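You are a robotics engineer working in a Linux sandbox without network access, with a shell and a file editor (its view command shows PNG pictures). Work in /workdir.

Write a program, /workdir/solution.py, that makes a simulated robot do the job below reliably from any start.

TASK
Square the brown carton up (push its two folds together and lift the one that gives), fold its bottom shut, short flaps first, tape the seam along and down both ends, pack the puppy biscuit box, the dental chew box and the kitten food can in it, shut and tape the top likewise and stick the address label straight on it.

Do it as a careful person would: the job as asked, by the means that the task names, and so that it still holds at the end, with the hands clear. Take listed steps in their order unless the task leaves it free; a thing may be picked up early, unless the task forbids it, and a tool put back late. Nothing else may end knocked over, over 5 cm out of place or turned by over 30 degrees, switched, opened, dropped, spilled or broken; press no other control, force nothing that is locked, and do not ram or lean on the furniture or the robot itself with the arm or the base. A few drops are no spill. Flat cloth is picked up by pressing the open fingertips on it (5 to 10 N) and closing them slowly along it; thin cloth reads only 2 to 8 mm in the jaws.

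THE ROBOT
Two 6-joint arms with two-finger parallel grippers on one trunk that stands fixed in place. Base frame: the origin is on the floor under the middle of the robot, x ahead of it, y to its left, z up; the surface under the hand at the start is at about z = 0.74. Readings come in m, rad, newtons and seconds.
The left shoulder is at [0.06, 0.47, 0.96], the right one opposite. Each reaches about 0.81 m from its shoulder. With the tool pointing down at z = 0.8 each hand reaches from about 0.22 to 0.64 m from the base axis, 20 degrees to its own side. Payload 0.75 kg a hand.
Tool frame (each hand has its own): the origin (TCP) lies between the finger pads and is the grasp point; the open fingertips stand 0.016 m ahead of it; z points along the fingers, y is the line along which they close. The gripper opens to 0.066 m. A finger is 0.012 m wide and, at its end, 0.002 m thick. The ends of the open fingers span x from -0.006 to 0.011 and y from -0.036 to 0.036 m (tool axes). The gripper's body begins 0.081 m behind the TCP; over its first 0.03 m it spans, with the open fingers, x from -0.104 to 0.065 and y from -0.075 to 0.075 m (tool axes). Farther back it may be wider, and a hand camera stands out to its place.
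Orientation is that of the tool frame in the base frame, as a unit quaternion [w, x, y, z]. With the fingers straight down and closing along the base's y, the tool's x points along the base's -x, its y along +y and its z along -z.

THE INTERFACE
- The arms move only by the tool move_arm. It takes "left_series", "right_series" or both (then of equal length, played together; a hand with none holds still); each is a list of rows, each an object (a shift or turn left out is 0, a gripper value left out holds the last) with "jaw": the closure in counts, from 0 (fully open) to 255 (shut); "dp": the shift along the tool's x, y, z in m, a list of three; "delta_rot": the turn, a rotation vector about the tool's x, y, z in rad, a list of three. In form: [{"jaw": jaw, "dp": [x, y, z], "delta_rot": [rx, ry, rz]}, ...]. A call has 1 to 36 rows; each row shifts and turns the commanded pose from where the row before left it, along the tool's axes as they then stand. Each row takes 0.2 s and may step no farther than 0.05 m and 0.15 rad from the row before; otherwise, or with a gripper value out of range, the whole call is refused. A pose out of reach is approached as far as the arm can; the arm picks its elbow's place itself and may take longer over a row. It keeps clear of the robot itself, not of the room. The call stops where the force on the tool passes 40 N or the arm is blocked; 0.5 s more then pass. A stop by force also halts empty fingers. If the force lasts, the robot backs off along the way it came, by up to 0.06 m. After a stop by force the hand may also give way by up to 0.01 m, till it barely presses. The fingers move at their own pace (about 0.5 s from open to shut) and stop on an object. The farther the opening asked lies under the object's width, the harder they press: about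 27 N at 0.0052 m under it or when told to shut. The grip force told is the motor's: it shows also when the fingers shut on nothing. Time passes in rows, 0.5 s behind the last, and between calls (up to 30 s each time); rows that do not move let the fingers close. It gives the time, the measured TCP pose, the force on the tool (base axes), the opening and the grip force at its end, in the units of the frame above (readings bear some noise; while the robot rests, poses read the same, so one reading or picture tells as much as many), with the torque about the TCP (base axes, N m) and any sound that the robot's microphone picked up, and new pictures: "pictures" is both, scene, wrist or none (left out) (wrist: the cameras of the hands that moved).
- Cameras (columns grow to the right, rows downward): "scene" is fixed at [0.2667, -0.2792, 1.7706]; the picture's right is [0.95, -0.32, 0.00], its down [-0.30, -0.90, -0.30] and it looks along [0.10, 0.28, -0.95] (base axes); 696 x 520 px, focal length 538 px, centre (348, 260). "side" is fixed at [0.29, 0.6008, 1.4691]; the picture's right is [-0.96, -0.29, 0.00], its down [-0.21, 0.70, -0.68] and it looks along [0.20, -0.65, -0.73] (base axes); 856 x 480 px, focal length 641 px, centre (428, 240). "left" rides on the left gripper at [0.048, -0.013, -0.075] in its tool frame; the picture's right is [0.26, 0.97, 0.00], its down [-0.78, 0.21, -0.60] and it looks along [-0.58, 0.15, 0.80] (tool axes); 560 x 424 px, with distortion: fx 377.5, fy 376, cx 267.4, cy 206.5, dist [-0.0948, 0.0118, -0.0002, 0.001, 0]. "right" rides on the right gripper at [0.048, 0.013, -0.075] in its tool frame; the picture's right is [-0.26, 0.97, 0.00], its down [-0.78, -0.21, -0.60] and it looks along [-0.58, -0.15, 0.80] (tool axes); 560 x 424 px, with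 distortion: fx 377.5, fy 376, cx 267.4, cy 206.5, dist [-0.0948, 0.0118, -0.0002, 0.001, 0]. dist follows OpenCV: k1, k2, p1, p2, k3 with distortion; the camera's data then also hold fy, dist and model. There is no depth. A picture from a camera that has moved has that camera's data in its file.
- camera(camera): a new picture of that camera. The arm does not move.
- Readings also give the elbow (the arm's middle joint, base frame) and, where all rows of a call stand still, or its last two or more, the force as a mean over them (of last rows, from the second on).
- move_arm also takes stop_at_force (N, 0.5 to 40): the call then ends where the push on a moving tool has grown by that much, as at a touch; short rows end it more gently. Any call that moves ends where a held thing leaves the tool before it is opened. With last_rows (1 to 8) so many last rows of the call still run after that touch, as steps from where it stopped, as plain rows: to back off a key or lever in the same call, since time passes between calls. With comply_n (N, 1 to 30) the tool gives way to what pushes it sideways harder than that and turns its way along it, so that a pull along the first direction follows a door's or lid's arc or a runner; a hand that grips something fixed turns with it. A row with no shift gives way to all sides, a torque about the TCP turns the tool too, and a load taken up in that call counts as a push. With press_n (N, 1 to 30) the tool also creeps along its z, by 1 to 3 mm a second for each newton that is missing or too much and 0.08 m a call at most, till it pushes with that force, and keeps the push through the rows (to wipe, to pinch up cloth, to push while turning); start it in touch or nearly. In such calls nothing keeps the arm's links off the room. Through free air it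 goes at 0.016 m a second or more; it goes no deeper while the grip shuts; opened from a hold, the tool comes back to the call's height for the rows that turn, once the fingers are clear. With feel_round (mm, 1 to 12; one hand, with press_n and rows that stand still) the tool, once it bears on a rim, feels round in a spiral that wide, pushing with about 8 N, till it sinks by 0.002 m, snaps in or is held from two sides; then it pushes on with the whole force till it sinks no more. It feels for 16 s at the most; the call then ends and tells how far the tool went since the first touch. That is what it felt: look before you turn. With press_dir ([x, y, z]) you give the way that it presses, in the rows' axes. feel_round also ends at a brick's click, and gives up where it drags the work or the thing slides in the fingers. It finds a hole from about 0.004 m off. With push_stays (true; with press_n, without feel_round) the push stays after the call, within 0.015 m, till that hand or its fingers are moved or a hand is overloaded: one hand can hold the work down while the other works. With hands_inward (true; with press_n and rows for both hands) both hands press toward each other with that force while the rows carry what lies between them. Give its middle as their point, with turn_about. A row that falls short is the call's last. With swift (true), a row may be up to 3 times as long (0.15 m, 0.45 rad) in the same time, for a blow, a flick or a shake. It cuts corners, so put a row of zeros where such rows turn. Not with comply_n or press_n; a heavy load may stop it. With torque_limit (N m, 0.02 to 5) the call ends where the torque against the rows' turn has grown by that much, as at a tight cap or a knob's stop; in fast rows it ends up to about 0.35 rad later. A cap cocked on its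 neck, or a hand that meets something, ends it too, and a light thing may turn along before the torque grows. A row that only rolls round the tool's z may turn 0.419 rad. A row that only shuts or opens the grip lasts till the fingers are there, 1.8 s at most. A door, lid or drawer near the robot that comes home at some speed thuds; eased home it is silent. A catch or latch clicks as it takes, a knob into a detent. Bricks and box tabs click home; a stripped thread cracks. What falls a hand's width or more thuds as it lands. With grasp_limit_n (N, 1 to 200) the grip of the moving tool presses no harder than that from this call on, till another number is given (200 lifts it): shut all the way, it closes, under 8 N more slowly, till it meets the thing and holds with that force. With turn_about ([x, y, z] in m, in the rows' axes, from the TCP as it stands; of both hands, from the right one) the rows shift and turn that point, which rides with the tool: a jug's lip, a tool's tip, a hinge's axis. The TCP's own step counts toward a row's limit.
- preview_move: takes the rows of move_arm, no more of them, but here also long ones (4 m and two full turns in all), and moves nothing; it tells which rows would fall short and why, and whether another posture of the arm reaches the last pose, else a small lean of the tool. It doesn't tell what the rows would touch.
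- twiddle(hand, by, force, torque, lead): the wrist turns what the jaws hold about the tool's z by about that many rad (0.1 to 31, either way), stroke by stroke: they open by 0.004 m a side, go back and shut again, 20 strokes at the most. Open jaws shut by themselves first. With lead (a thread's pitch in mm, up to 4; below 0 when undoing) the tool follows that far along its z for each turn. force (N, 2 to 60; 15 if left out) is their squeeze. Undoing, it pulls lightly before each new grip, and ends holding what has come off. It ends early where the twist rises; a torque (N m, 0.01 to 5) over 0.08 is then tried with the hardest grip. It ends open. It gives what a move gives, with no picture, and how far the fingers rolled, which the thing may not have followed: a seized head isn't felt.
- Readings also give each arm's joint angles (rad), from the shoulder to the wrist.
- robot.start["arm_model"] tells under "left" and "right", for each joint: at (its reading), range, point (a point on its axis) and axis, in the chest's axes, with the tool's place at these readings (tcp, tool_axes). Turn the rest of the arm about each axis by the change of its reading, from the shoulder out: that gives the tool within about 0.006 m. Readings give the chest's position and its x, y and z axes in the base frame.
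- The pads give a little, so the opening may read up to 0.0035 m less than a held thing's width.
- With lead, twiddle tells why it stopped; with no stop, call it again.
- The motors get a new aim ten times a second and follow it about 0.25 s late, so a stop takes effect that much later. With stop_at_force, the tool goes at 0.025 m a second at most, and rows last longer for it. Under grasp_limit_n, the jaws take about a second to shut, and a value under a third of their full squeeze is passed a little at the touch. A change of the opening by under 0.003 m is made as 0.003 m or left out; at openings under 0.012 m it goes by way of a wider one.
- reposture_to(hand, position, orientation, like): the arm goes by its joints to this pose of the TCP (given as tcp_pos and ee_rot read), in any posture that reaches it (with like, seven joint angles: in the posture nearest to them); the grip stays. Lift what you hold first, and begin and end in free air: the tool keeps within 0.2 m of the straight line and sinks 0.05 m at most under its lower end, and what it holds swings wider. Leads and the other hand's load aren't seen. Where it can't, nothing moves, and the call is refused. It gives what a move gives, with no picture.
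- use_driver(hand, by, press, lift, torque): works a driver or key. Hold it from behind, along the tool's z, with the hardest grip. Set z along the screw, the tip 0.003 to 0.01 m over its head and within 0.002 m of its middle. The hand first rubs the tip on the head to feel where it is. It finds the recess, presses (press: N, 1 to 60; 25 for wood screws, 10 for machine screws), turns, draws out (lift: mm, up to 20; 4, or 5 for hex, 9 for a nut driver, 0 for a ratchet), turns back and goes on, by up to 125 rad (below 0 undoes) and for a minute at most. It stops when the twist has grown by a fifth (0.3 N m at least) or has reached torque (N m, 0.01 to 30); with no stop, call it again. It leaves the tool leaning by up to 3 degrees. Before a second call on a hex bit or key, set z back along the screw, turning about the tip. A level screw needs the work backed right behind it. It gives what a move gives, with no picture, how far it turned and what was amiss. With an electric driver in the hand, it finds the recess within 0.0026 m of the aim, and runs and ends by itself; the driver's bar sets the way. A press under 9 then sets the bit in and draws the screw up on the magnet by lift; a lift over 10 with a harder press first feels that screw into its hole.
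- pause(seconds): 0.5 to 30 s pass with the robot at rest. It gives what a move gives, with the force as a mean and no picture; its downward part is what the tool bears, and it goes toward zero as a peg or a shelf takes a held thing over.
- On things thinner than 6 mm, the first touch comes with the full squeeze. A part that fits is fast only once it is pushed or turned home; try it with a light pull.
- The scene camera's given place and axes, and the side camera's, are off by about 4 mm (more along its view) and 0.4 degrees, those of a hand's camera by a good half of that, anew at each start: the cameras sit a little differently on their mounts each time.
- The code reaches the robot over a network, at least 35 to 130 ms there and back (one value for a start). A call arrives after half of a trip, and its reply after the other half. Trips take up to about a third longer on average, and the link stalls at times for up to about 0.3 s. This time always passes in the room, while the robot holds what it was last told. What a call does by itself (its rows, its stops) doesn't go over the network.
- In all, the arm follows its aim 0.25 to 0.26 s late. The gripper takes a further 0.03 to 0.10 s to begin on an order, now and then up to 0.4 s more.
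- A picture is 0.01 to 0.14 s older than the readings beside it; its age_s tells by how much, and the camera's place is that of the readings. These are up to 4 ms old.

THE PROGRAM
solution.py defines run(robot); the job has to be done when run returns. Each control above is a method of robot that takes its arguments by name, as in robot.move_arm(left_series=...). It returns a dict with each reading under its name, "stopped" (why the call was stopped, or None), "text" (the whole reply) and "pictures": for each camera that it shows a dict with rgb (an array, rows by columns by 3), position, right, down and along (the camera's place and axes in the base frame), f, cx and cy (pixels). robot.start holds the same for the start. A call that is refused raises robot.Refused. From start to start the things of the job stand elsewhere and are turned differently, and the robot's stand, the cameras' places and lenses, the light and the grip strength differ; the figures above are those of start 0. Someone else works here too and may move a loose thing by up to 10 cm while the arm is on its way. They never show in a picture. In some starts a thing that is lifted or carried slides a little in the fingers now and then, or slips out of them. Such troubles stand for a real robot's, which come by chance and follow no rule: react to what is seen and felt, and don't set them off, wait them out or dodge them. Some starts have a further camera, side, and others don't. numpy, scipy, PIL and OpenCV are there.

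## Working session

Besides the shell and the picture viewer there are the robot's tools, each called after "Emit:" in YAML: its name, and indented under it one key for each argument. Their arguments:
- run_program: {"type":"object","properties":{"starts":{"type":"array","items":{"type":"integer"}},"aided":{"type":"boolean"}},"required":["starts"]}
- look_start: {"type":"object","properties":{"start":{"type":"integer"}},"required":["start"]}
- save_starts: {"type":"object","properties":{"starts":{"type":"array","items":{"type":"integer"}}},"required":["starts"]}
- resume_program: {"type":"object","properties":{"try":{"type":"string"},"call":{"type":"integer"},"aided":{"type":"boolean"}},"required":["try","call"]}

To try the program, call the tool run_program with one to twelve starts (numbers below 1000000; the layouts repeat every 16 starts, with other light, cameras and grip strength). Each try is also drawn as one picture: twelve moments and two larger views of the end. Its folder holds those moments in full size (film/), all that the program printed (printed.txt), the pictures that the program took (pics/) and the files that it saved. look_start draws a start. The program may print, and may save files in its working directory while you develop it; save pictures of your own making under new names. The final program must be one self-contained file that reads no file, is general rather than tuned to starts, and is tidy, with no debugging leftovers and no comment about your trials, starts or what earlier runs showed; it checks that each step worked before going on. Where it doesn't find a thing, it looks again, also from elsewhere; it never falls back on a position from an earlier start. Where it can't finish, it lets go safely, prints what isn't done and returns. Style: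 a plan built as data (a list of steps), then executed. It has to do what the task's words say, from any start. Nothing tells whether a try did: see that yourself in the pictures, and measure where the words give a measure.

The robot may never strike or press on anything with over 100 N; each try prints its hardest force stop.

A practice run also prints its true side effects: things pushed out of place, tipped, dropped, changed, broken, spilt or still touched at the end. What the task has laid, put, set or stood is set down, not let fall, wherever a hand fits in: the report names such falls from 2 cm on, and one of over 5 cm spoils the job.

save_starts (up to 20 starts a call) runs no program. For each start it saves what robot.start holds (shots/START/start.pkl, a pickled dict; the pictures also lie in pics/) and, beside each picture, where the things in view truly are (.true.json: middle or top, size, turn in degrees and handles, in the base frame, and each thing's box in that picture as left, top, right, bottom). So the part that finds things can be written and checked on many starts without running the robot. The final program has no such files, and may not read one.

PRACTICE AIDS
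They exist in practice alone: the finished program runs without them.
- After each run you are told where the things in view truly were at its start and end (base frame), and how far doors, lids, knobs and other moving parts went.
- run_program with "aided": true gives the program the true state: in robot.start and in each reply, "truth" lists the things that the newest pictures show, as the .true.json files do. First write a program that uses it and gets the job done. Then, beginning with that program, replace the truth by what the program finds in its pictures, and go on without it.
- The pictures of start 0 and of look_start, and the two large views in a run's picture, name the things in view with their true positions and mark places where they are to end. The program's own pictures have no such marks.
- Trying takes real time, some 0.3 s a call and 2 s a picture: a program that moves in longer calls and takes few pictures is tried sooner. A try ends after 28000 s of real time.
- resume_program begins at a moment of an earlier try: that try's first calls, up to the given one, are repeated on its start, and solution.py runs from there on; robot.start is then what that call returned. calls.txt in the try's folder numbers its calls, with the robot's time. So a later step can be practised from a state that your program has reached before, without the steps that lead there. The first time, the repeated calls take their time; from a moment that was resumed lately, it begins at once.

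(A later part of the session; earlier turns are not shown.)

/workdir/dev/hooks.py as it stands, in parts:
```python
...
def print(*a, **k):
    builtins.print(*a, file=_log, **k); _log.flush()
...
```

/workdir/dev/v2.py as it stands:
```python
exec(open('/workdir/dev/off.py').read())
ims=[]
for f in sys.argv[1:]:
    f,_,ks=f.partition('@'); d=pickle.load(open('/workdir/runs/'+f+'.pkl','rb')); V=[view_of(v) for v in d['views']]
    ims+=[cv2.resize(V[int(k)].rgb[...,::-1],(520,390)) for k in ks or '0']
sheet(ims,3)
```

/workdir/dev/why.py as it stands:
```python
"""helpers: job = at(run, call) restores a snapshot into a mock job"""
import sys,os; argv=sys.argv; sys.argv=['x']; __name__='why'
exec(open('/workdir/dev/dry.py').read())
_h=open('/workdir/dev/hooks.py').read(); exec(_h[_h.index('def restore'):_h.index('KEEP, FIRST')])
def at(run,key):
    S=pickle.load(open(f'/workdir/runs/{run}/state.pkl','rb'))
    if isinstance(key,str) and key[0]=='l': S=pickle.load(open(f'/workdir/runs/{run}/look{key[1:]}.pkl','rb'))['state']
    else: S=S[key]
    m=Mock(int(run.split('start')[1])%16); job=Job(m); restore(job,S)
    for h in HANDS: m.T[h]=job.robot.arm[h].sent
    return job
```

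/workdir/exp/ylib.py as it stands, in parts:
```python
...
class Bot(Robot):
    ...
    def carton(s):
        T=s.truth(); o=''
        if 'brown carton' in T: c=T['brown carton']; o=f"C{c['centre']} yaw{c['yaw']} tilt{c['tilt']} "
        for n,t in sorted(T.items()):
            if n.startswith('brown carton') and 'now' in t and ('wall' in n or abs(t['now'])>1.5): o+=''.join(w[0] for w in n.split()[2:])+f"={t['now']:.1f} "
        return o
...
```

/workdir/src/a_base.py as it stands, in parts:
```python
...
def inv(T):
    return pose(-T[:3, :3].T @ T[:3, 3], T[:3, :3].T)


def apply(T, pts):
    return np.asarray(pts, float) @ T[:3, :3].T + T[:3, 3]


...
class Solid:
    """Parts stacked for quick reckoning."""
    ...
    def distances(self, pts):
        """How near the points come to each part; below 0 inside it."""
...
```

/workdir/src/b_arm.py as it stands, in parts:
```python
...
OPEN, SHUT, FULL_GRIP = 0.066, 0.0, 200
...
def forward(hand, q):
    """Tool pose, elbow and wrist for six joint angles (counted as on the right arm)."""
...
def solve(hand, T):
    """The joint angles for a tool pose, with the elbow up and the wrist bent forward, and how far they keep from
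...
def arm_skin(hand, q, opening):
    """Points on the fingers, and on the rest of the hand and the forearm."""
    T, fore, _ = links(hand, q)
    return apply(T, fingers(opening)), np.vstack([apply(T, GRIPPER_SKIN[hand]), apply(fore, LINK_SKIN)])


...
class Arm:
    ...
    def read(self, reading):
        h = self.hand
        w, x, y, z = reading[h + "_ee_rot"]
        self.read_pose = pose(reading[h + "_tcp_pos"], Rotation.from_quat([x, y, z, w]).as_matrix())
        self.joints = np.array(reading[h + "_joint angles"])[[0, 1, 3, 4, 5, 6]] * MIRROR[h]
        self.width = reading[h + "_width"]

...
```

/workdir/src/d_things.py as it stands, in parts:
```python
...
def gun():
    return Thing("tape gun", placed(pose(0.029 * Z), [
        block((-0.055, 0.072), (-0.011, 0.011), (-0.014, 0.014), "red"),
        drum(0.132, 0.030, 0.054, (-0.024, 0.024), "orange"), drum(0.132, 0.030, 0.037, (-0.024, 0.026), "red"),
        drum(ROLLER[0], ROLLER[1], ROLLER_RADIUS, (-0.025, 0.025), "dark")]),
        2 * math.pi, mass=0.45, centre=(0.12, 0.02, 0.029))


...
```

```bash
cd /workdir && grep -n "tape gun\|plan " runs/136_start110/log.txt | head -14 | cut -c1-150; awk '/STEP 7/,/STEP 8/' runs/136_start108/log.txt | grep "^   \.\[\(28[3-7]\|30[7-9]\|310\|33[1-4]\|35[5-9]\|360\)" | cut -c1-60; grep -h "held thing left" runs/13[026]_*/log.txt | grep TXT | cut -c1-50 | tr '\n' ';'; python3 dev/v2.py 136_start110/look74@012 136_start110/look89@012
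```

```text
3:  see[30] tape gun q0.72/4 [358,-543] 2 err[0,-2] -1.4 z0.769 t0
9:  plan scripts 1148.5 along:-0.02 slide:0.07
10:  plan write 0.6 x:0.4 y:-0.13 right_tilt:15 left_roll:-1 slide:0.07
11:  plan dragging 0.0 
16:  plan scripts 0.8 right_tilt:25 left_roll:-1 slide:0.07
17:  plan squaring 0.8 right_tilt:25 left_roll:-1 slide:0.07
31:  plan scripts 0.2 along:0.02 left_roll:-1
32:  plan squaring 0.2 along:0.02 left_roll:-1
41:  plan standing_up 0.8 
43:   MOVED [77] red tape gun [458,-516,772]->[473,-533,772]
53:  plan standing_up 0.6 
68:  plan scripts 0.0 
69:  plan folding_short_flaps 0.0 
74:  plan write 2.9 
   .[283] l[396,141,755] m[0,1,1] F[1,-1,1] w66 C[406,-316,7
   .[284] l[396,141,755] m[0,2,-1] F[-1,2,3] w50 C[406,-316,
   .[285] l[396,141,820] m[-1,1,0] F[-1,1,-2] w51 C[406,-316
   .[287]  C[406,-316,792] y-180 t90 wall=89  
   .[307] l[396,146,765] m[0,0,-1] F[1,0,1] w66 C[406,-316,7
   .[308] l[396,146,755] m[0,0,-1] F[1,-1,1] w66 C[406,-316,
   .[309] l[396,146,755] m[0,0,-1] F[0,1,4] w50 C[406,-316,7
   .[310] l[398,144,824] m[0,0,0] F[-1,1,-2] w26 C[406,-316,
   .[331] l[397,147,766] m[0,0,0] F[0,-1,1] w66 C[406,-316,7
   .[332] l[397,147,756] m[0,0,1] F[0,-2,2] w66 C[406,-316,7
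   .[333] l[397,147,756] m[0,1,0] F[1,-1,4] w50 C[406,-316,7
   .[334] l[400,146,820] m[0,0,0] F[1,-2,-2] w29 C[406,-316,
   .[355] l[397,148,766] m[0,0,0] F[0,0,0] w66 C[406,-316,79
   .[356] l[397,148,756] m[0,1,1] F[0,-1,2] w66 C[406,-316,7
   .[357] l[397,148,756] m[-1,0,-1] F[1,0,4] w50 C[406,-316,
   .[358] l[397,148,821] m[-2,2,0] F[0,0,-4] w50 C[406,-316,
   .[360] l[364,-40,756] m[3,2,2] F[0,-2,-1] w50 C[406,-316,
   TXT 127 stopped in row 24 (right hand): the hel;   TXT 154 stopped in row 28 (right hand): the hel;   TXT 42 stopped in row 33 (right hand): the held;   TXT 309 stopped in row 5 (right hand): the held;   TXT 446 stopped in row 9 (right hand): the held;   TXT 330 stopped in row 5 (right hand): the held;   TXT 286 stopped in row 1 (left hand): the held ;   TXT 310 stopped in row 5 (left hand): the held ;   TXT 334 stopped in row 5 (left hand): the held ;   TXT 165 stopped in row 5 (right hand): the held;   TXT 422 stopped in row 5 (right hand): the held;   TXT 346 stopped in row 12 (right hand): the hel;   TXT 457 stopped in row 14 (left hand): the held;
```

View /workdir/v/m.png

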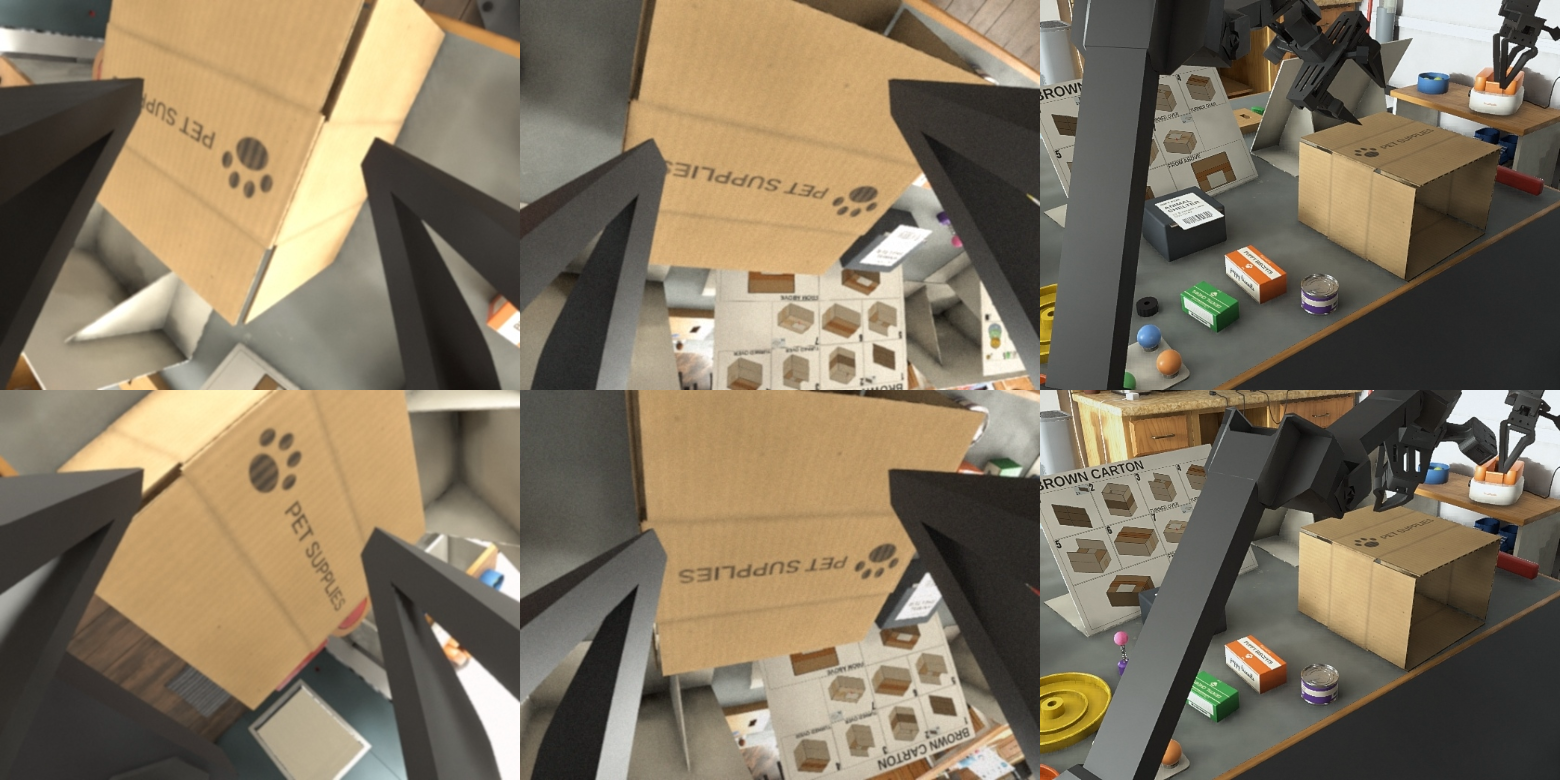

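```bash
cd /workdir && sed -n 1,94p src/b_arm.py; cat > /tmp/w2.py <<'EOF'
exec(open('/workdir/dev/why.py').read())
job=at('136_start110','c76'); a=job.robot.right
tips,body=arm_skin('right',a.true_joints,0.06); d=Solid(job.gun.parts).distances(body); k=d.argmin()
print('110',d.min(),apply(inv(a.pose),body[k]),body[k],job.gun.state)
tips,body=arm_skin('right',solve('right',a.goal)[0],0.06); d=Solid(job.gun.parts).distances(body); print(' at goal',d.min(),apply(inv(a.goal),body[d.argmin()]))
for c in ('c375','c397','c418'):
    job=at('136_start34',c); a=job.robot.right
    for q in (a.true_joints,solve('right',a.goal)[0]):
        P=np.vstack(arm_skin('right',q,OPEN)); d=Solid(job.carton.parts).distances(P); print('34',c,round(d.min(),4),apply(inv(forward('right',q)[0]),P[d.argmin()]))
EOF
python3 /tmp/w2.py
```

```text
# ---------------------------------------------------------------- the arms

HANDS = ("left", "right")
SIDE = {"left": 1, "right": -1}
OTHER = {"left": "right", "right": "left"}
SHOULDER = {hand: vec(0.06, 0.47 * side, 0.96) for hand, side in SIDE.items()}
MIRROR = {"left": vec(-1, 1, 1, -1, 1, -1), "right": np.ones(6)}
UPPER, UPPER_BEND, FORE, HAND, TIP = 0.3059, 0.1974, 0.3, 0.1998, 0.016
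LIMITS = np.array([[-3.05, 3.05], [-1.81, 1.22], [0.26, 3.1], [-3.05, 3.05], [0.08, 2.19], [-3.05, 3.05]])
OPEN, SHUT, FULL_GRIP = 0.066, 0.0, 200
STIFFNESS = vec(80, 225, 165, 65, 85, 28)
FRICTION = vec(4.2, 4.0, 4.0, 2.0, 1.8, 4.8) / 1000
FRICTION_PER_LOAD = vec(0, 0.48, 0.4, 0, 0, 0)
SAG = np.array([[0, 11, 0, 0, 0, 0], [0, 24, 19, 0, 0, 0], [0, 19, 9, 35, 24, 0]]) / 1000
STAND = [block((-0.4, 0.175), (-0.62, 0.62), (0.7, 0.835))] + [drum(0.06, 0.47 * side, 0.075, (0.8, 1.0))
                                                                for side in SIDE.values()]
GRIPPER = {hand: [block((-0.035, 0.022), (-0.075, 0.075), (-0.098, -0.073)),
                  block((0.02, 0.063), (-0.013 * side - 0.014, -0.013 * side + 0.014), (-0.09, -0.068)),
                  block((-0.105, -0.04), (-0.027, 0.027), (-0.14, -0.097)),
                  block((-0.035, 0.032), (-0.032, 0.032), (-0.215, -0.098))] for hand, side in SIDE.items()}
GRIPPER_SKIN = {hand: skin(parts, 0.017) for hand, parts in GRIPPER.items()}
LINK = [block((-0.035, 0.035), (-0.035, 0.035), (0, FORE))]
LINK_SKIN = skin(LINK, 0.04)
FINGER_SKIN = np.array([(x * min(0.003 + 0.32 * back, 0.023), y * min(0.002 + 0.37 * back, 0.025), TIP - back)
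                        for back in np.arange(0, 0.09, 0.008) for x in (-1, 1) for y in (0, 1)])


def tip(point, R):
    """The tool pose with axes R whose fingertips are at the point."""
    return pose(np.asarray(point, float) - TIP * R[:, 2], R)


def fingers(opening):
    one = FINGER_SKIN + opening / 2 * Y
    return np.vstack([one, one * vec(1, -1, 1)])


def forward(hand, q):
    """Tool pose, elbow and wrist for six joint angles (counted as on the right arm)."""
    elbow = SHOULDER[hand] + UPPER * (rz(q[0]) @ ry(q[1] + UPPER_BEND))[:, 2]
    R = rz(q[0]) @ ry(q[1] + q[2])
    wrist = elbow + FORE * R[:, 2]
    R = R @ rz(q[3]) @ ry(q[4]) @ rz(q[5])
    return pose(wrist + HAND * R[:, 2], R), elbow, wrist


def solve(hand, T):
    """The joint angles for a tool pose, with the elbow up and the wrist bent forward, and how far they keep from
    their nearest limit: below 0 where the pose is out of reach."""
    w = T[:3, 3] - HAND * T[:3, 2] - SHOULDER[hand]
    far = math.hypot(*w)
    d = min(max(far, 0.05), UPPER + FORE - 0.0001)
    q0 = math.atan2(w[1], w[0])
    lean = math.atan2(math.hypot(w[0], w[1]), w[2]) - math.acos((UPPER ** 2 + d * d - FORE ** 2) / (2 * UPPER * d))
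    q1 = lean - UPPER_BEND
    q2 = math.acos((d * d - UPPER ** 2 - FORE ** 2) / (2 * UPPER * FORE)) + UPPER_BEND
    M = (rz(q0) @ ry(q1 + q2)).T @ T[:3, :3]
    q = vec(q0, q1, q2, math.atan2(M[1, 2], M[0, 2]), math.acos(min(1, max(-1, M[2, 2]))),
            math.atan2(M[2, 1], -M[2, 0]))
    return q, min((q - LIMITS[:, 0]).min(), (LIMITS[:, 1] - q).min()) - 10 * abs(far - d)


def posture(hand, T):
    """The joint angles that reach a tool pose, or very nearly."""
    q, slack = solve(hand, T)
    if slack < -0.12:
        raise Failure(f"the {hand} arm cannot reach {T[:3, 3].round(3)}")
    return np.clip(q, *LIMITS.T)


def links(hand, q):
    """The frames of the tool, the forearm and the upper arm."""
    T, elbow, wrist = forward(hand, q)
    level = rz(q[0])
    return T, pose(elbow, level @ ry(q[1] + q[2])), pose(SHOULDER[hand], level @ ry(q[1] + UPPER_BEND))


def arm_parts(hand, q, opening):
    T, fore, upper = links(hand, q)
    jaws = [block((-wide, wide), (-opening / 2 - wide, opening / 2 + wide), z)
            for wide, z in ((0.012, (-0.012, TIP)), (0.024, (-0.073, -0.012)))]
    return placed(T, GRIPPER[hand] + jaws) + placed(fore, LINK) + placed(upper, LINK)


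def arm_skin(hand, q, opening):
    """Points on the fingers, and on the rest of the hand and the forearm."""
    T, fore, _ = links(hand, q)
    return apply(T, fingers(opening)), np.vstack([apply(T, GRIPPER_SKIN[hand]), apply(fore, LINK_SKIN)])


def levers(hand, q):
    """The tool pose, the points where weights act and a function that gives the joint torques of a force."""
110 -0.003042457137075273 [-0.035 -0.075 -0.085] [ 0.473 -0.452  0.79 ] [ 0.358 -0.543  0.028]
 at goal -0.0009272577016633671 [-0.035 -0.075 -0.085]
34 c375 0.0014 [-0.006  0.033  0.008]
34 c375 -0.0009 [-0.006  0.033  0.008]
34 c397 0.0031 [-0.006  0.033  0.008]
34 c397 -0.0018 [-0.006  0.033  0.008]
34 c418 0.0013 [-0.006  0.033  0.008]
34 c418 -0.0006 [-0.003  0.035  0.016]
```

```bash
cd /workdir && grep -n "def distances" -A12 src/a_base.py; cat > /tmp/w2.py <<'EOF'
exec(open('/workdir/dev/why.py').read())
job=at('136_start34','c397'); a=job.robot.right
print(job.carton.state, job.carton.stance, a.goal[:3], job.goods[0].state)
P=np.vstack(arm_skin('right',solve('right',a.goal)[0],OPEN)); d=Solid(job.carton.parts).distances(P); print(d.shape)
for k in np.argsort(d)[:6]: print(round(d[k],4),P[k],apply(inv(a.goal),P[k]), apply(inv(job.carton.frame),P[k]))
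EOF
python3 /tmp/w2.py; python3 dev/v2.py 136_start34/look396@0 136_start34/look394@012
```

```text
143:    def distances(self, pts):
144-        """How near the points come to each part; below 0 inside it."""
145-        local = np.abs((pts - self.T[:, None, :3, 3]) @ self.T[:, :3, :3])
146-        local[self.round, :, 0] = np.hypot(local[self.round, :, 0], local[self.round, :, 1])
147-        local[self.round, :, 1] = 0
148-        out = local - self.half[:, None]
149-        deepest = np.maximum(np.maximum(out[..., 0], out[..., 1]), out[..., 2]).min(1)
150-        np.maximum(out, 0, out=out)
151-        return np.sqrt(np.einsum("pnk,pnk->pn", out, out).min(1)) + np.minimum(deepest, 0)
152-
153-    def entries(self, eye, rays):
154-        """How far each unit ray runs before it enters each part."""
155-        start = (eye - self.T[:, None, :3, 3]) @ self.T[:, :3, :3]
[ 0.347 -0.223  0.247  1.571  0.011 -0.017  0.01   0.027] on bottom [[-0.91  -0.414 -0.     0.395]
 [-0.414  0.91  -0.    -0.059]
 [-0.     0.    -1.     0.826]] [ 0.395 -0.059  0.427]
(12,)
-0.0018 [ 0.386 -0.026  0.818] [-0.006  0.033  0.008] [0.086 0.181 0.078]
-0.001 [ 0.383 -0.026  0.81 ] [-0.003  0.035  0.016] [0.083 0.182 0.07 ]
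0.0092 [ 0.377 -0.028  0.81 ] [0.003 0.035 0.016] [0.077 0.181 0.07 ]
0.0198 [ 0.384 -0.028  0.81 ] [-0.003  0.033  0.016] [0.083 0.18  0.07 ]
0.0691 [ 0.378 -0.03   0.81 ] [0.003 0.033 0.016] [0.077 0.179 0.07 ]
0.0707 [ 0.384 -0.022  0.818] [-0.006  0.038  0.008] [0.085 0.186 0.078]
```

View /workdir/v/m.png

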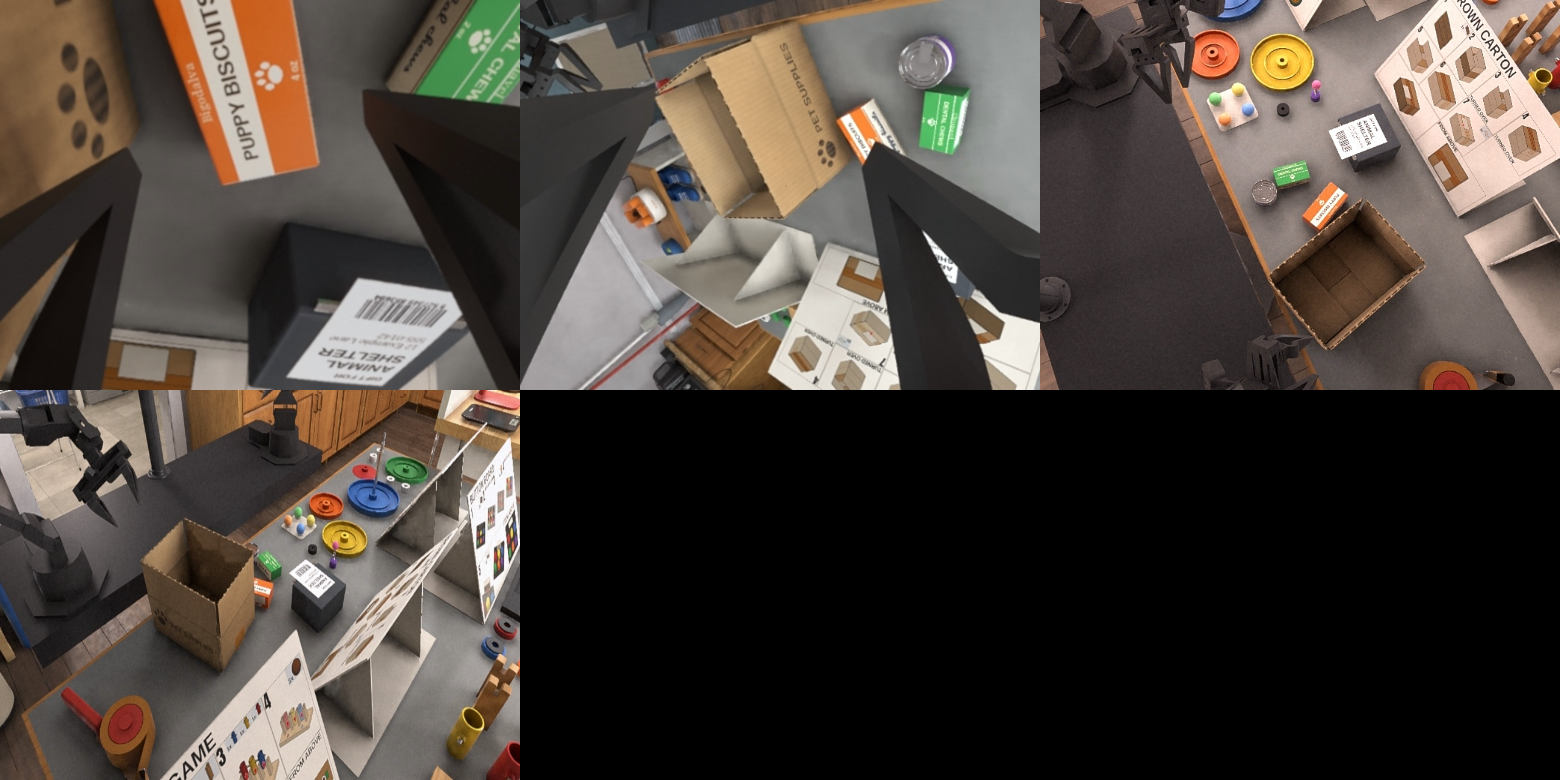

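```bash
cd /workdir && wc -l src/* && cat src/e_job.py
```

```text
   164 src/a_base.py
   367 src/b_arm.py
   202 src/c_eyes.py
   375 src/d_things.py
   316 src/e_job.py
   541 src/f_scripts.py
   365 src/g_steps.py
  2330 total


# ---------------------------------------------------------------- looking, weighing up and moving

UNWORKABLE, LIKING, MOST_LAG = 1000, 0.03, 0.066
UNSURVEYED = [block((0.175, 1.2), (-1, 1), (0.7, 0.88)), block((0.64, 1.2), (-1, 1), (0.7, 1.2))]
SURVEY = [  # for the left and the right camera: where it is, where it looks and its roll
    (((0.33, 0.20, 1.12), (0.42, 0.15, 0.76), 0), ((0.35, -0.45, 1.12), (0.47, -0.48, 0.76), 0)),
    (((0.45, 0.30, 1.10), (0.40, 0.05, 0.76), 90), ((0.48, -0.40, 1.10), (0.42, -0.15, 0.76), -90)),
    (((0.28, 0.35, 1.05), (0.58, 0.10, 0.80), 0), ((0.28, -0.13, 1.08), (0.55, 0.05, 0.78), 0)),
    (((0.25, 0.05, 1.10), (0.48, -0.15, 0.76), -45), ((0.30, -0.38, 1.10), (0.70, -0.15, 0.85), 60)),
    (((0.30, 0.08, 1.15), (0.70, 0.00, 0.85), 45), ((0.25, -0.28, 1.15), (0.45, -0.22, 0.76), -45)),
    (((0.48, 0.14, 1.12), (0.35, 0.08, 0.76), -90), ((0.42, -0.22, 1.12), (0.47, -0.48, 0.76), 90)),
    (((0.42, 0.22, 1.20), (0.48, -0.15, 0.76), 0), ((0.48, -0.22, 1.12), (0.35, -0.22, 0.76), 150)),
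    (((0.22, 0.25, 1.15), (0.45, -0.05, 0.78), 0), ((0.24, -0.48, 1.15), (0.48, -0.12, 0.78), 0))]


def options(**values):
    """Lists the values, best first, that may be chosen for the arguments of a function that writes a script.

    A script is a list of legs (see lay_out), which may also have these entries:
    travel: get there by any free way; load: what the hands carry from now on; sweep: points of a thing that is moved;
    feel: hands that correct their offset after the leg; bear: the same, along the push alone;
    listen: forget what was heard before; unless: a test, and scripts that are tried in turn while it fails;
    may_stop: go on after a stop; check: called after the leg;
    otherwise: the legs that back out where the check fails; shun: parts of a handled thing that are not to be touched.
    """
    def mark(write):
        write.options = values
        return write
    return mark


def motion(leg):
    return {key: leg[key] for key in ("left", "right", "push", "jaws", "speed", "turn", "dwell") if key in leg}


def burden(margins):
    """What margins cost: nothing from 1 up, and under 0 they cannot be worked with."""
    return sum(UNWORKABLE * (1 - 0.3 * m) if m < 0 else (1 - m) ** 4 for m in margins if m < 1)


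def is_near(A, B):
    return gap(A, B)[0] < 0.02 and gap(A, B)[1] < 0.15


def room_between(joints, openings, carried=()):
    """How near the left arm comes to the right one and to the parts that this carries."""
    right = Solid([*arm_parts("right", joints["right"], openings["right"]), *carried])
    return right.distances(np.vstack(arm_skin("left", joints["left"], openings["left"]))).min()


class Job:
    """The robot with all that it knows of the table."""

    def __init__(self, link):
        self.robot = Robot(link)
        self.eyes = Eyes(self.robot)
        self.carton, self.gun, self.label = Carton(), gun(), label()
        self.goods = [Good("puppy biscuit box", (0.105, 0.052, 0.038), "orange+white", (0.0, -0.05)),
                      Good("dental chew box", (0.08, 0.045, 0.032), "green+white", (0.036, 0.05)),
                      Good("kitten food can", (0.056, 0.056, 0.038), "purple+white", (-0.043, 0.05))]
        self.things = [self.carton, self.gun, self.label] + self.goods
        self.furniture, self.ground, self.views = STAND, UNSURVEYED, []
        self.edge = self.gun_place = self.laying = self.stuck = None
        self.retries = 0

    def vary(self, *values):
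        """The first value at the first try of a step, and another one at each further try."""
        return values[self.retries % len(values)]

    def parts(self, *but):
        """The parts of the things on the table."""
        but += tuple(arm.load.thing for arm in self.robot.arm.values())
        return [part for thing in self.things if thing not in but for guess in [thing] + thing.doubts
                for part in guess.parts]

    def travel(self, goals, jaws=None):
        self.robot.travel(self.furniture + self.ground + self.parts(), goals, jaws)

    def viewpoint(self, hand, eyes, target, roll=None):
        """A tool pose that shows a target from the first of some places that it can, at a roll or with little ado."""
        arm, solid = self.robot.arm[hand], Solid(self.furniture + self.ground + self.parts())
        for eye in eyes:
            poses = self.eyes.poses(hand, np.asarray(eye), np.asarray(target))
            found = [(np.abs(q - arm.q).max() if roll is None else abs(wrap(15 * k - roll, 360)), k, q)
                     for k, (q, slack) in enumerate(solve(hand, T) for T in poses) if slack > 0.15]
            for _, k, q in sorted(found):
                if solid.distances(np.vstack(arm_skin(hand, q, OPEN))).min() > 0.02:
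                    return poses[k]
        raise Failure(f"the {hand} hand finds no place to look from")

    def watch(self, target, hands=HANDS, far=0.36, swing=0, steep=52):
        """Turn the hands' cameras on a point, each from its own side or swung round from there."""
        goals = {}
        for hand in hands:
            x, y, _ = SHOULDER[hand] - target
            goals[hand] = self.viewpoint(hand, [
                target + far * more * rz(math.atan2(y, x) - SIDE[hand] * rad(round_)) @ slant(X, Z, steep + up)
                for more in (1, 1.3, 1.7) for round_ in (swing, swing / 2, 20, 0) for up in (0, 12, -12)], target)
        self.travel(goals, {hand: OPEN for hand in hands if not self.robot.arm[hand].load.thing})

    def find(self, thing, cameras, **search):
        """Take pictures and find a thing in them. Returns whether it was found."""
        self.views = [self.eyes.shoot(camera) for camera in cameras]
        return locate(thing, self.views, self.parts(thing), **search)

    def confirm(self, thing, cameras):
        """Make sure that pictures do not show a thing elsewhere than it is believed to be."""
        expected = thing.frame
        if self.find(thing, cameras) and not is_near(expected, thing.frame):
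            raise Failure(f"the {thing.name} is not where it was")

    def look(self, thing, hands=HANDS, **how):
        """Find a thing anew; where it does not show, look again from elsewhere."""
        target = skin(thing.parts, 0.05).mean(0)
        for elsewhere in ({}, dict(swing=45, far=0.45), dict(swing=-30, steep=70, far=0.45)):
            self.watch(target, hands, **{**how, **elsewhere})
            if self.find(thing, [*hands, *self.eyes.fixed], reach=(0.2, 0.2) if elsewhere else (0.12, 0.12)):
                return
        raise Failure(f"the {thing.name} is not to be seen")

    def searches(self):
        """For each thing in turn: the state round which it is looked for, how far off and how far turned."""
        yield self.carton, (0.43, -0.1, rad(90), rad(178), 0, 0, 0, 0), (0.17, 0.22), 0.6
        yield self.gun, (0.38, -0.45, 0), (0.17, 0.22), 0.8
        yield self.label, (0.55, 0.12, 0), (0.14, 0.22), 0.6
        for good in self.goods:
            yield good, (0.42, self.label.state[1] - 0.01, 0), (0.2, 0.2), 4

    def survey(self):
        """Take pictures from all round, calibrate the arms by them and find the table and the things."""
        for hand in HANDS:
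            self.robot.anchor(hand)
        views = []
        for pair in SURVEY:
            self.travel({hand: self.viewpoint(hand, [eye], target, roll)
                         for hand, (eye, target, roll) in zip(HANDS, pair)})
            views += [self.eyes.shoot(hand) for hand in HANDS]
        views += [self.eyes.shoot(camera) for camera in self.eyes.fixed]
        self.eyes.calibrate(views)
        self.edge = table_edge(views)
        for thing, near, reach, turn in self.searches():
            if not locate(thing, views, self.parts(thing), vec(*near), reach, turn):
                thing.state = vec(*near)
                self.look(thing)
        self.gun_place = self.gun.frame
        self.furnish()

    def furnish(self):
        """Keep off the cards at the back of the table and what stands about to the left."""
        self.furniture = STAND + [block((self.edge + 0.44, 1.2), (-1, 1), (0.7, 1.05))]
        self.ground = [block((self.edge, 1.2), (-1, 1), (0.6, TABLE)),
                       block((self.edge, 1.2), (self.label.state[1] + 0.09, 1), (0.6, TABLE + 0.085))]

    def strain(self, script, touched, room, enough):
        """How near a script takes the arms to their limits, to things and to each other. Stops counting at enough."""
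        halos = [part for thing in self.things if thing not in touched for part in placed(thing.frame, thing.halo)]
        solid, arms = Solid(self.furniture + halos + self.parts(*touched)), self.robot.arm
        stations = {hand: [(arm.goal, arm.push, arm.opening)] for hand, arm in arms.items()}
        joints, loads, cost = {h: a.q for h, a in arms.items()}, {h: a.load for h, a in arms.items()}, 0
        pushes = {hand: arm.push for hand, arm in arms.items()}

        def led(hand):
            return joints[hand] + (give(hand, joints[hand], loads[hand], pushes[hand]) if pushes[hand].any() else 0)

        for leg in script:
            loads.update(leg.get("load", {}))
            pushes.update(leg.get("push", {}))
            if "sweep" in leg:
                resting = np.append(leg["sweep"][leg["sweep"][:, 2] < TABLE + 0.01, 0], 1)
                cost += 3 * burden([(solid.distances(leg["sweep"]).min() + 0.003) / room,
                                    (np.percentile(resting, 15) - self.edge + 0.01) / 0.03])
            hands = [hand for hand in HANDS if hand in leg]
            stations = {hand: way[-1:] for hand, way in stations.items()}
            coarse = 99 if "travel" in leg else 1
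            lay_out(stations, **{**motion(leg), "push": None, "dwell": 0, "speed": 0.05 * coarse, "turn": 0.3 * coarse})
            for k in range(1, len(stations["left"]) if hands else 0):
                margins = []
                for hand in hands:
                    T, _, opening = stations[hand][k]
                    last, (joints[hand], slack) = joints[hand], solve(hand, T)
                    tips, body = arm_skin(hand, joints[hand], opening)
                    margins += [slack / 0.25, (1.6 * coarse - np.abs(joints[hand] - last).max()) / 0.8,
                                (solid.distances(np.vstack([tips, apply(T, loads[hand].skin)])).min() + 0.008) / room,
                                (min(solid.distances(body).min(), body[:, 2].min() - TABLE) + 0.003) / room]
                    if "shun" in leg:
                        margins.append((Solid(leg["shun"]).distances(np.vstack([tips, body])).min() + 0.003) / room)
                openings = {hand: way[k][2] for hand, way in stations.items()}
                between_arms = room_between(joints, openings, placed(stations["right"][k][0], loads["right"].parts))
                margins.append((between_arms + 0.005) / 0.025)
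                if between_arms < 0.08:
                    margins.append((room_between({hand: led(hand) for hand in HANDS}, openings) - 0.006) / 0.022)
                cost += burden(margins)
                if cost >= enough:
                    return cost
            for hand in leg.get("push", ()):
                commanded, (first, *_), (last, *_) = forward(hand, led(hand))[0], stations[hand][0], stations[hand][-1]
                lagging = gap(commanded, last)[0] * (gap(first, last)[0] > 0.005)
                cost += burden([(Solid(STAND).distances(arm_skin(hand, led(hand), OPEN)[1]).min() - 0.012) / 0.012,
                                solve(hand, commanded)[1] / 0.1, (MOST_LAG - lagging) / 0.015])
        return cost

    def weigh(self, write, choices, touched, room=0.025):
        """Choose among values for a script's arguments: one at a time and, if that is not enough, several at random.

        Returns the cost and the values.
        """
        counts, costs, random = [len(some) for some in choices.values()], {}, np.random.default_rng(0)

        def values(picks):
            return {name: choices[name][k] for name, k in zip(choices, picks)}

        def better(best, picks):
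            liking, bar = LIKING * sum(picks), costs.get(best, math.inf)
            if picks not in costs and liking < bar:
                costs[picks] = liking + self.strain(write(**values(picks)), touched, room, bar - liking)
            return picks if costs.get(picks, math.inf) < bar - 1e-9 else best

        best, start, leaps = better(None, (0,) * len(counts)), None, 0
        while start != best:
            start = best
            for n, count in enumerate(counts):
                for k in range(count):
                    best = better(best, best[:n] + (k,) + best[n + 1:])
            while start == best and leaps < min(60 * costs[best] - 30, 300):
                leaps += 1
                changed = random.random(len(counts)) < 3 / (len(counts) + 2)
                best = better(best, tuple(np.where(changed, random.integers(counts), best).tolist()))
        return costs[best], values(best)

    def choose(self, write, *things, touched=None, room=0.025, choices=None, **given):
        """The easiest way to do something with things: a function that writes its script for where they then are."""
        fixed = functools.partial(write, *things, **given)
        cost, values = self.weigh(fixed, {**write.options, **(choices or {})}, touched or things, room)
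        if cost >= UNWORKABLE:
            raise Failure(f"the arms have no room for {write.__name__.replace('_', ' ')}")
        return functools.partial(fixed, **values)

    def approach(self, thing, hands, plan):
        """Hover over a thing, with the first leg of a planned script, until a close look shows it where it is expected.

        Returns the function that writes the script.
        """
        for _ in range(4):
            write, expected = plan(), thing.frame
            self.perform(write()[:1])
            if not self.find(thing, hands):
                self.look(thing, hands)
            elif is_near(expected, thing.frame):
                return write
        raise Failure(f"the {thing.name} is never where it was seen")

    def perform(self, script):
        robot, pending = self.robot, []

        def flush():
            if pending:
                robot.move(*pending)
                pending.clear()

        for leg in script:
            if leg.keys() & {"load", "travel", "may_stop", "listen"}:
                flush()
            if "listen" in leg:
                robot.heard = ""
            for hand, load in leg.get("load", {}).items():
                robot.arm[hand].load = load
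            if "travel" in leg:
                self.travel({hand: leg[hand] for hand in HANDS if hand in leg}, leg.get("jaws"))
            elif motion(leg) and not ("may_stop" in leg and robot.move(motion(leg), may_stop=True)):
                pending.append(motion(leg))
            if leg.keys() & {"feel", "bear", "check", "unless"}:
                flush()
            test, *remedies = leg.get("unless", [None])
            while remedies and not test(robot):
                self.perform(remedies.pop(0))
            for hand in leg.get("bear", ()):
                robot.arm[hand].feel(steering=0)
            for hand in leg.get("feel", ()):
                robot.arm[hand].feel()
            try:
                leg.get("check", bool)(robot)
            except Failure:
                self.perform(leg.get("otherwise", []))
                raise
        flush()

    def back_off(self):
        """Stop pushing, let go of what is pinched, and draw the hands back and up till they are clear."""
        robot, ways = self.robot, {}
        for arm in robot.arm.values():
            arm.stay()
        robot.move(dict(dwell=5), may_stop=True)
        for hand, arm in robot.arm.items():
            if arm.load.mass and arm.width < 0.012:
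                T = arm.pose @ inv(arm.load.grip)
                arm.load.thing.fall(T, 2 * BOARD * self.carton.surrounds(T[:3, 3]))
                arm.load = Load()
            if not arm.load.thing and arm.opening < arm.width - 0.002:
                arm.opening = min(OPEN, arm.width + 0.014)
            ways[hand], solid = [arm.goal], Solid(self.ground + self.parts())
            level = abs(arm.goal[2, 2]) < 0.8 and not arm.load.thing
            for k, shift in enumerate([-0.01 * arm.goal[:3, 2]] * (3 * level) + [0.01 * Z] * 22):
                T = shifted(ways[hand][-1], shift)
                q, slack = solve(hand, T)
                if slack > 0.1 and (k < 5 or solid.distances(arm.skin(q)).min() < 0.04):
                    ways[hand].append(T)
        robot.move(dict(dwell=3), may_stop=True)
        robot.move(ways, may_stop=True)

    def do(self, write, *things, **how):
        """Choose and perform a script. Returns its arguments."""
        write = self.choose(write, *things, **how)
        self.perform(write())
        return write.keywords
```

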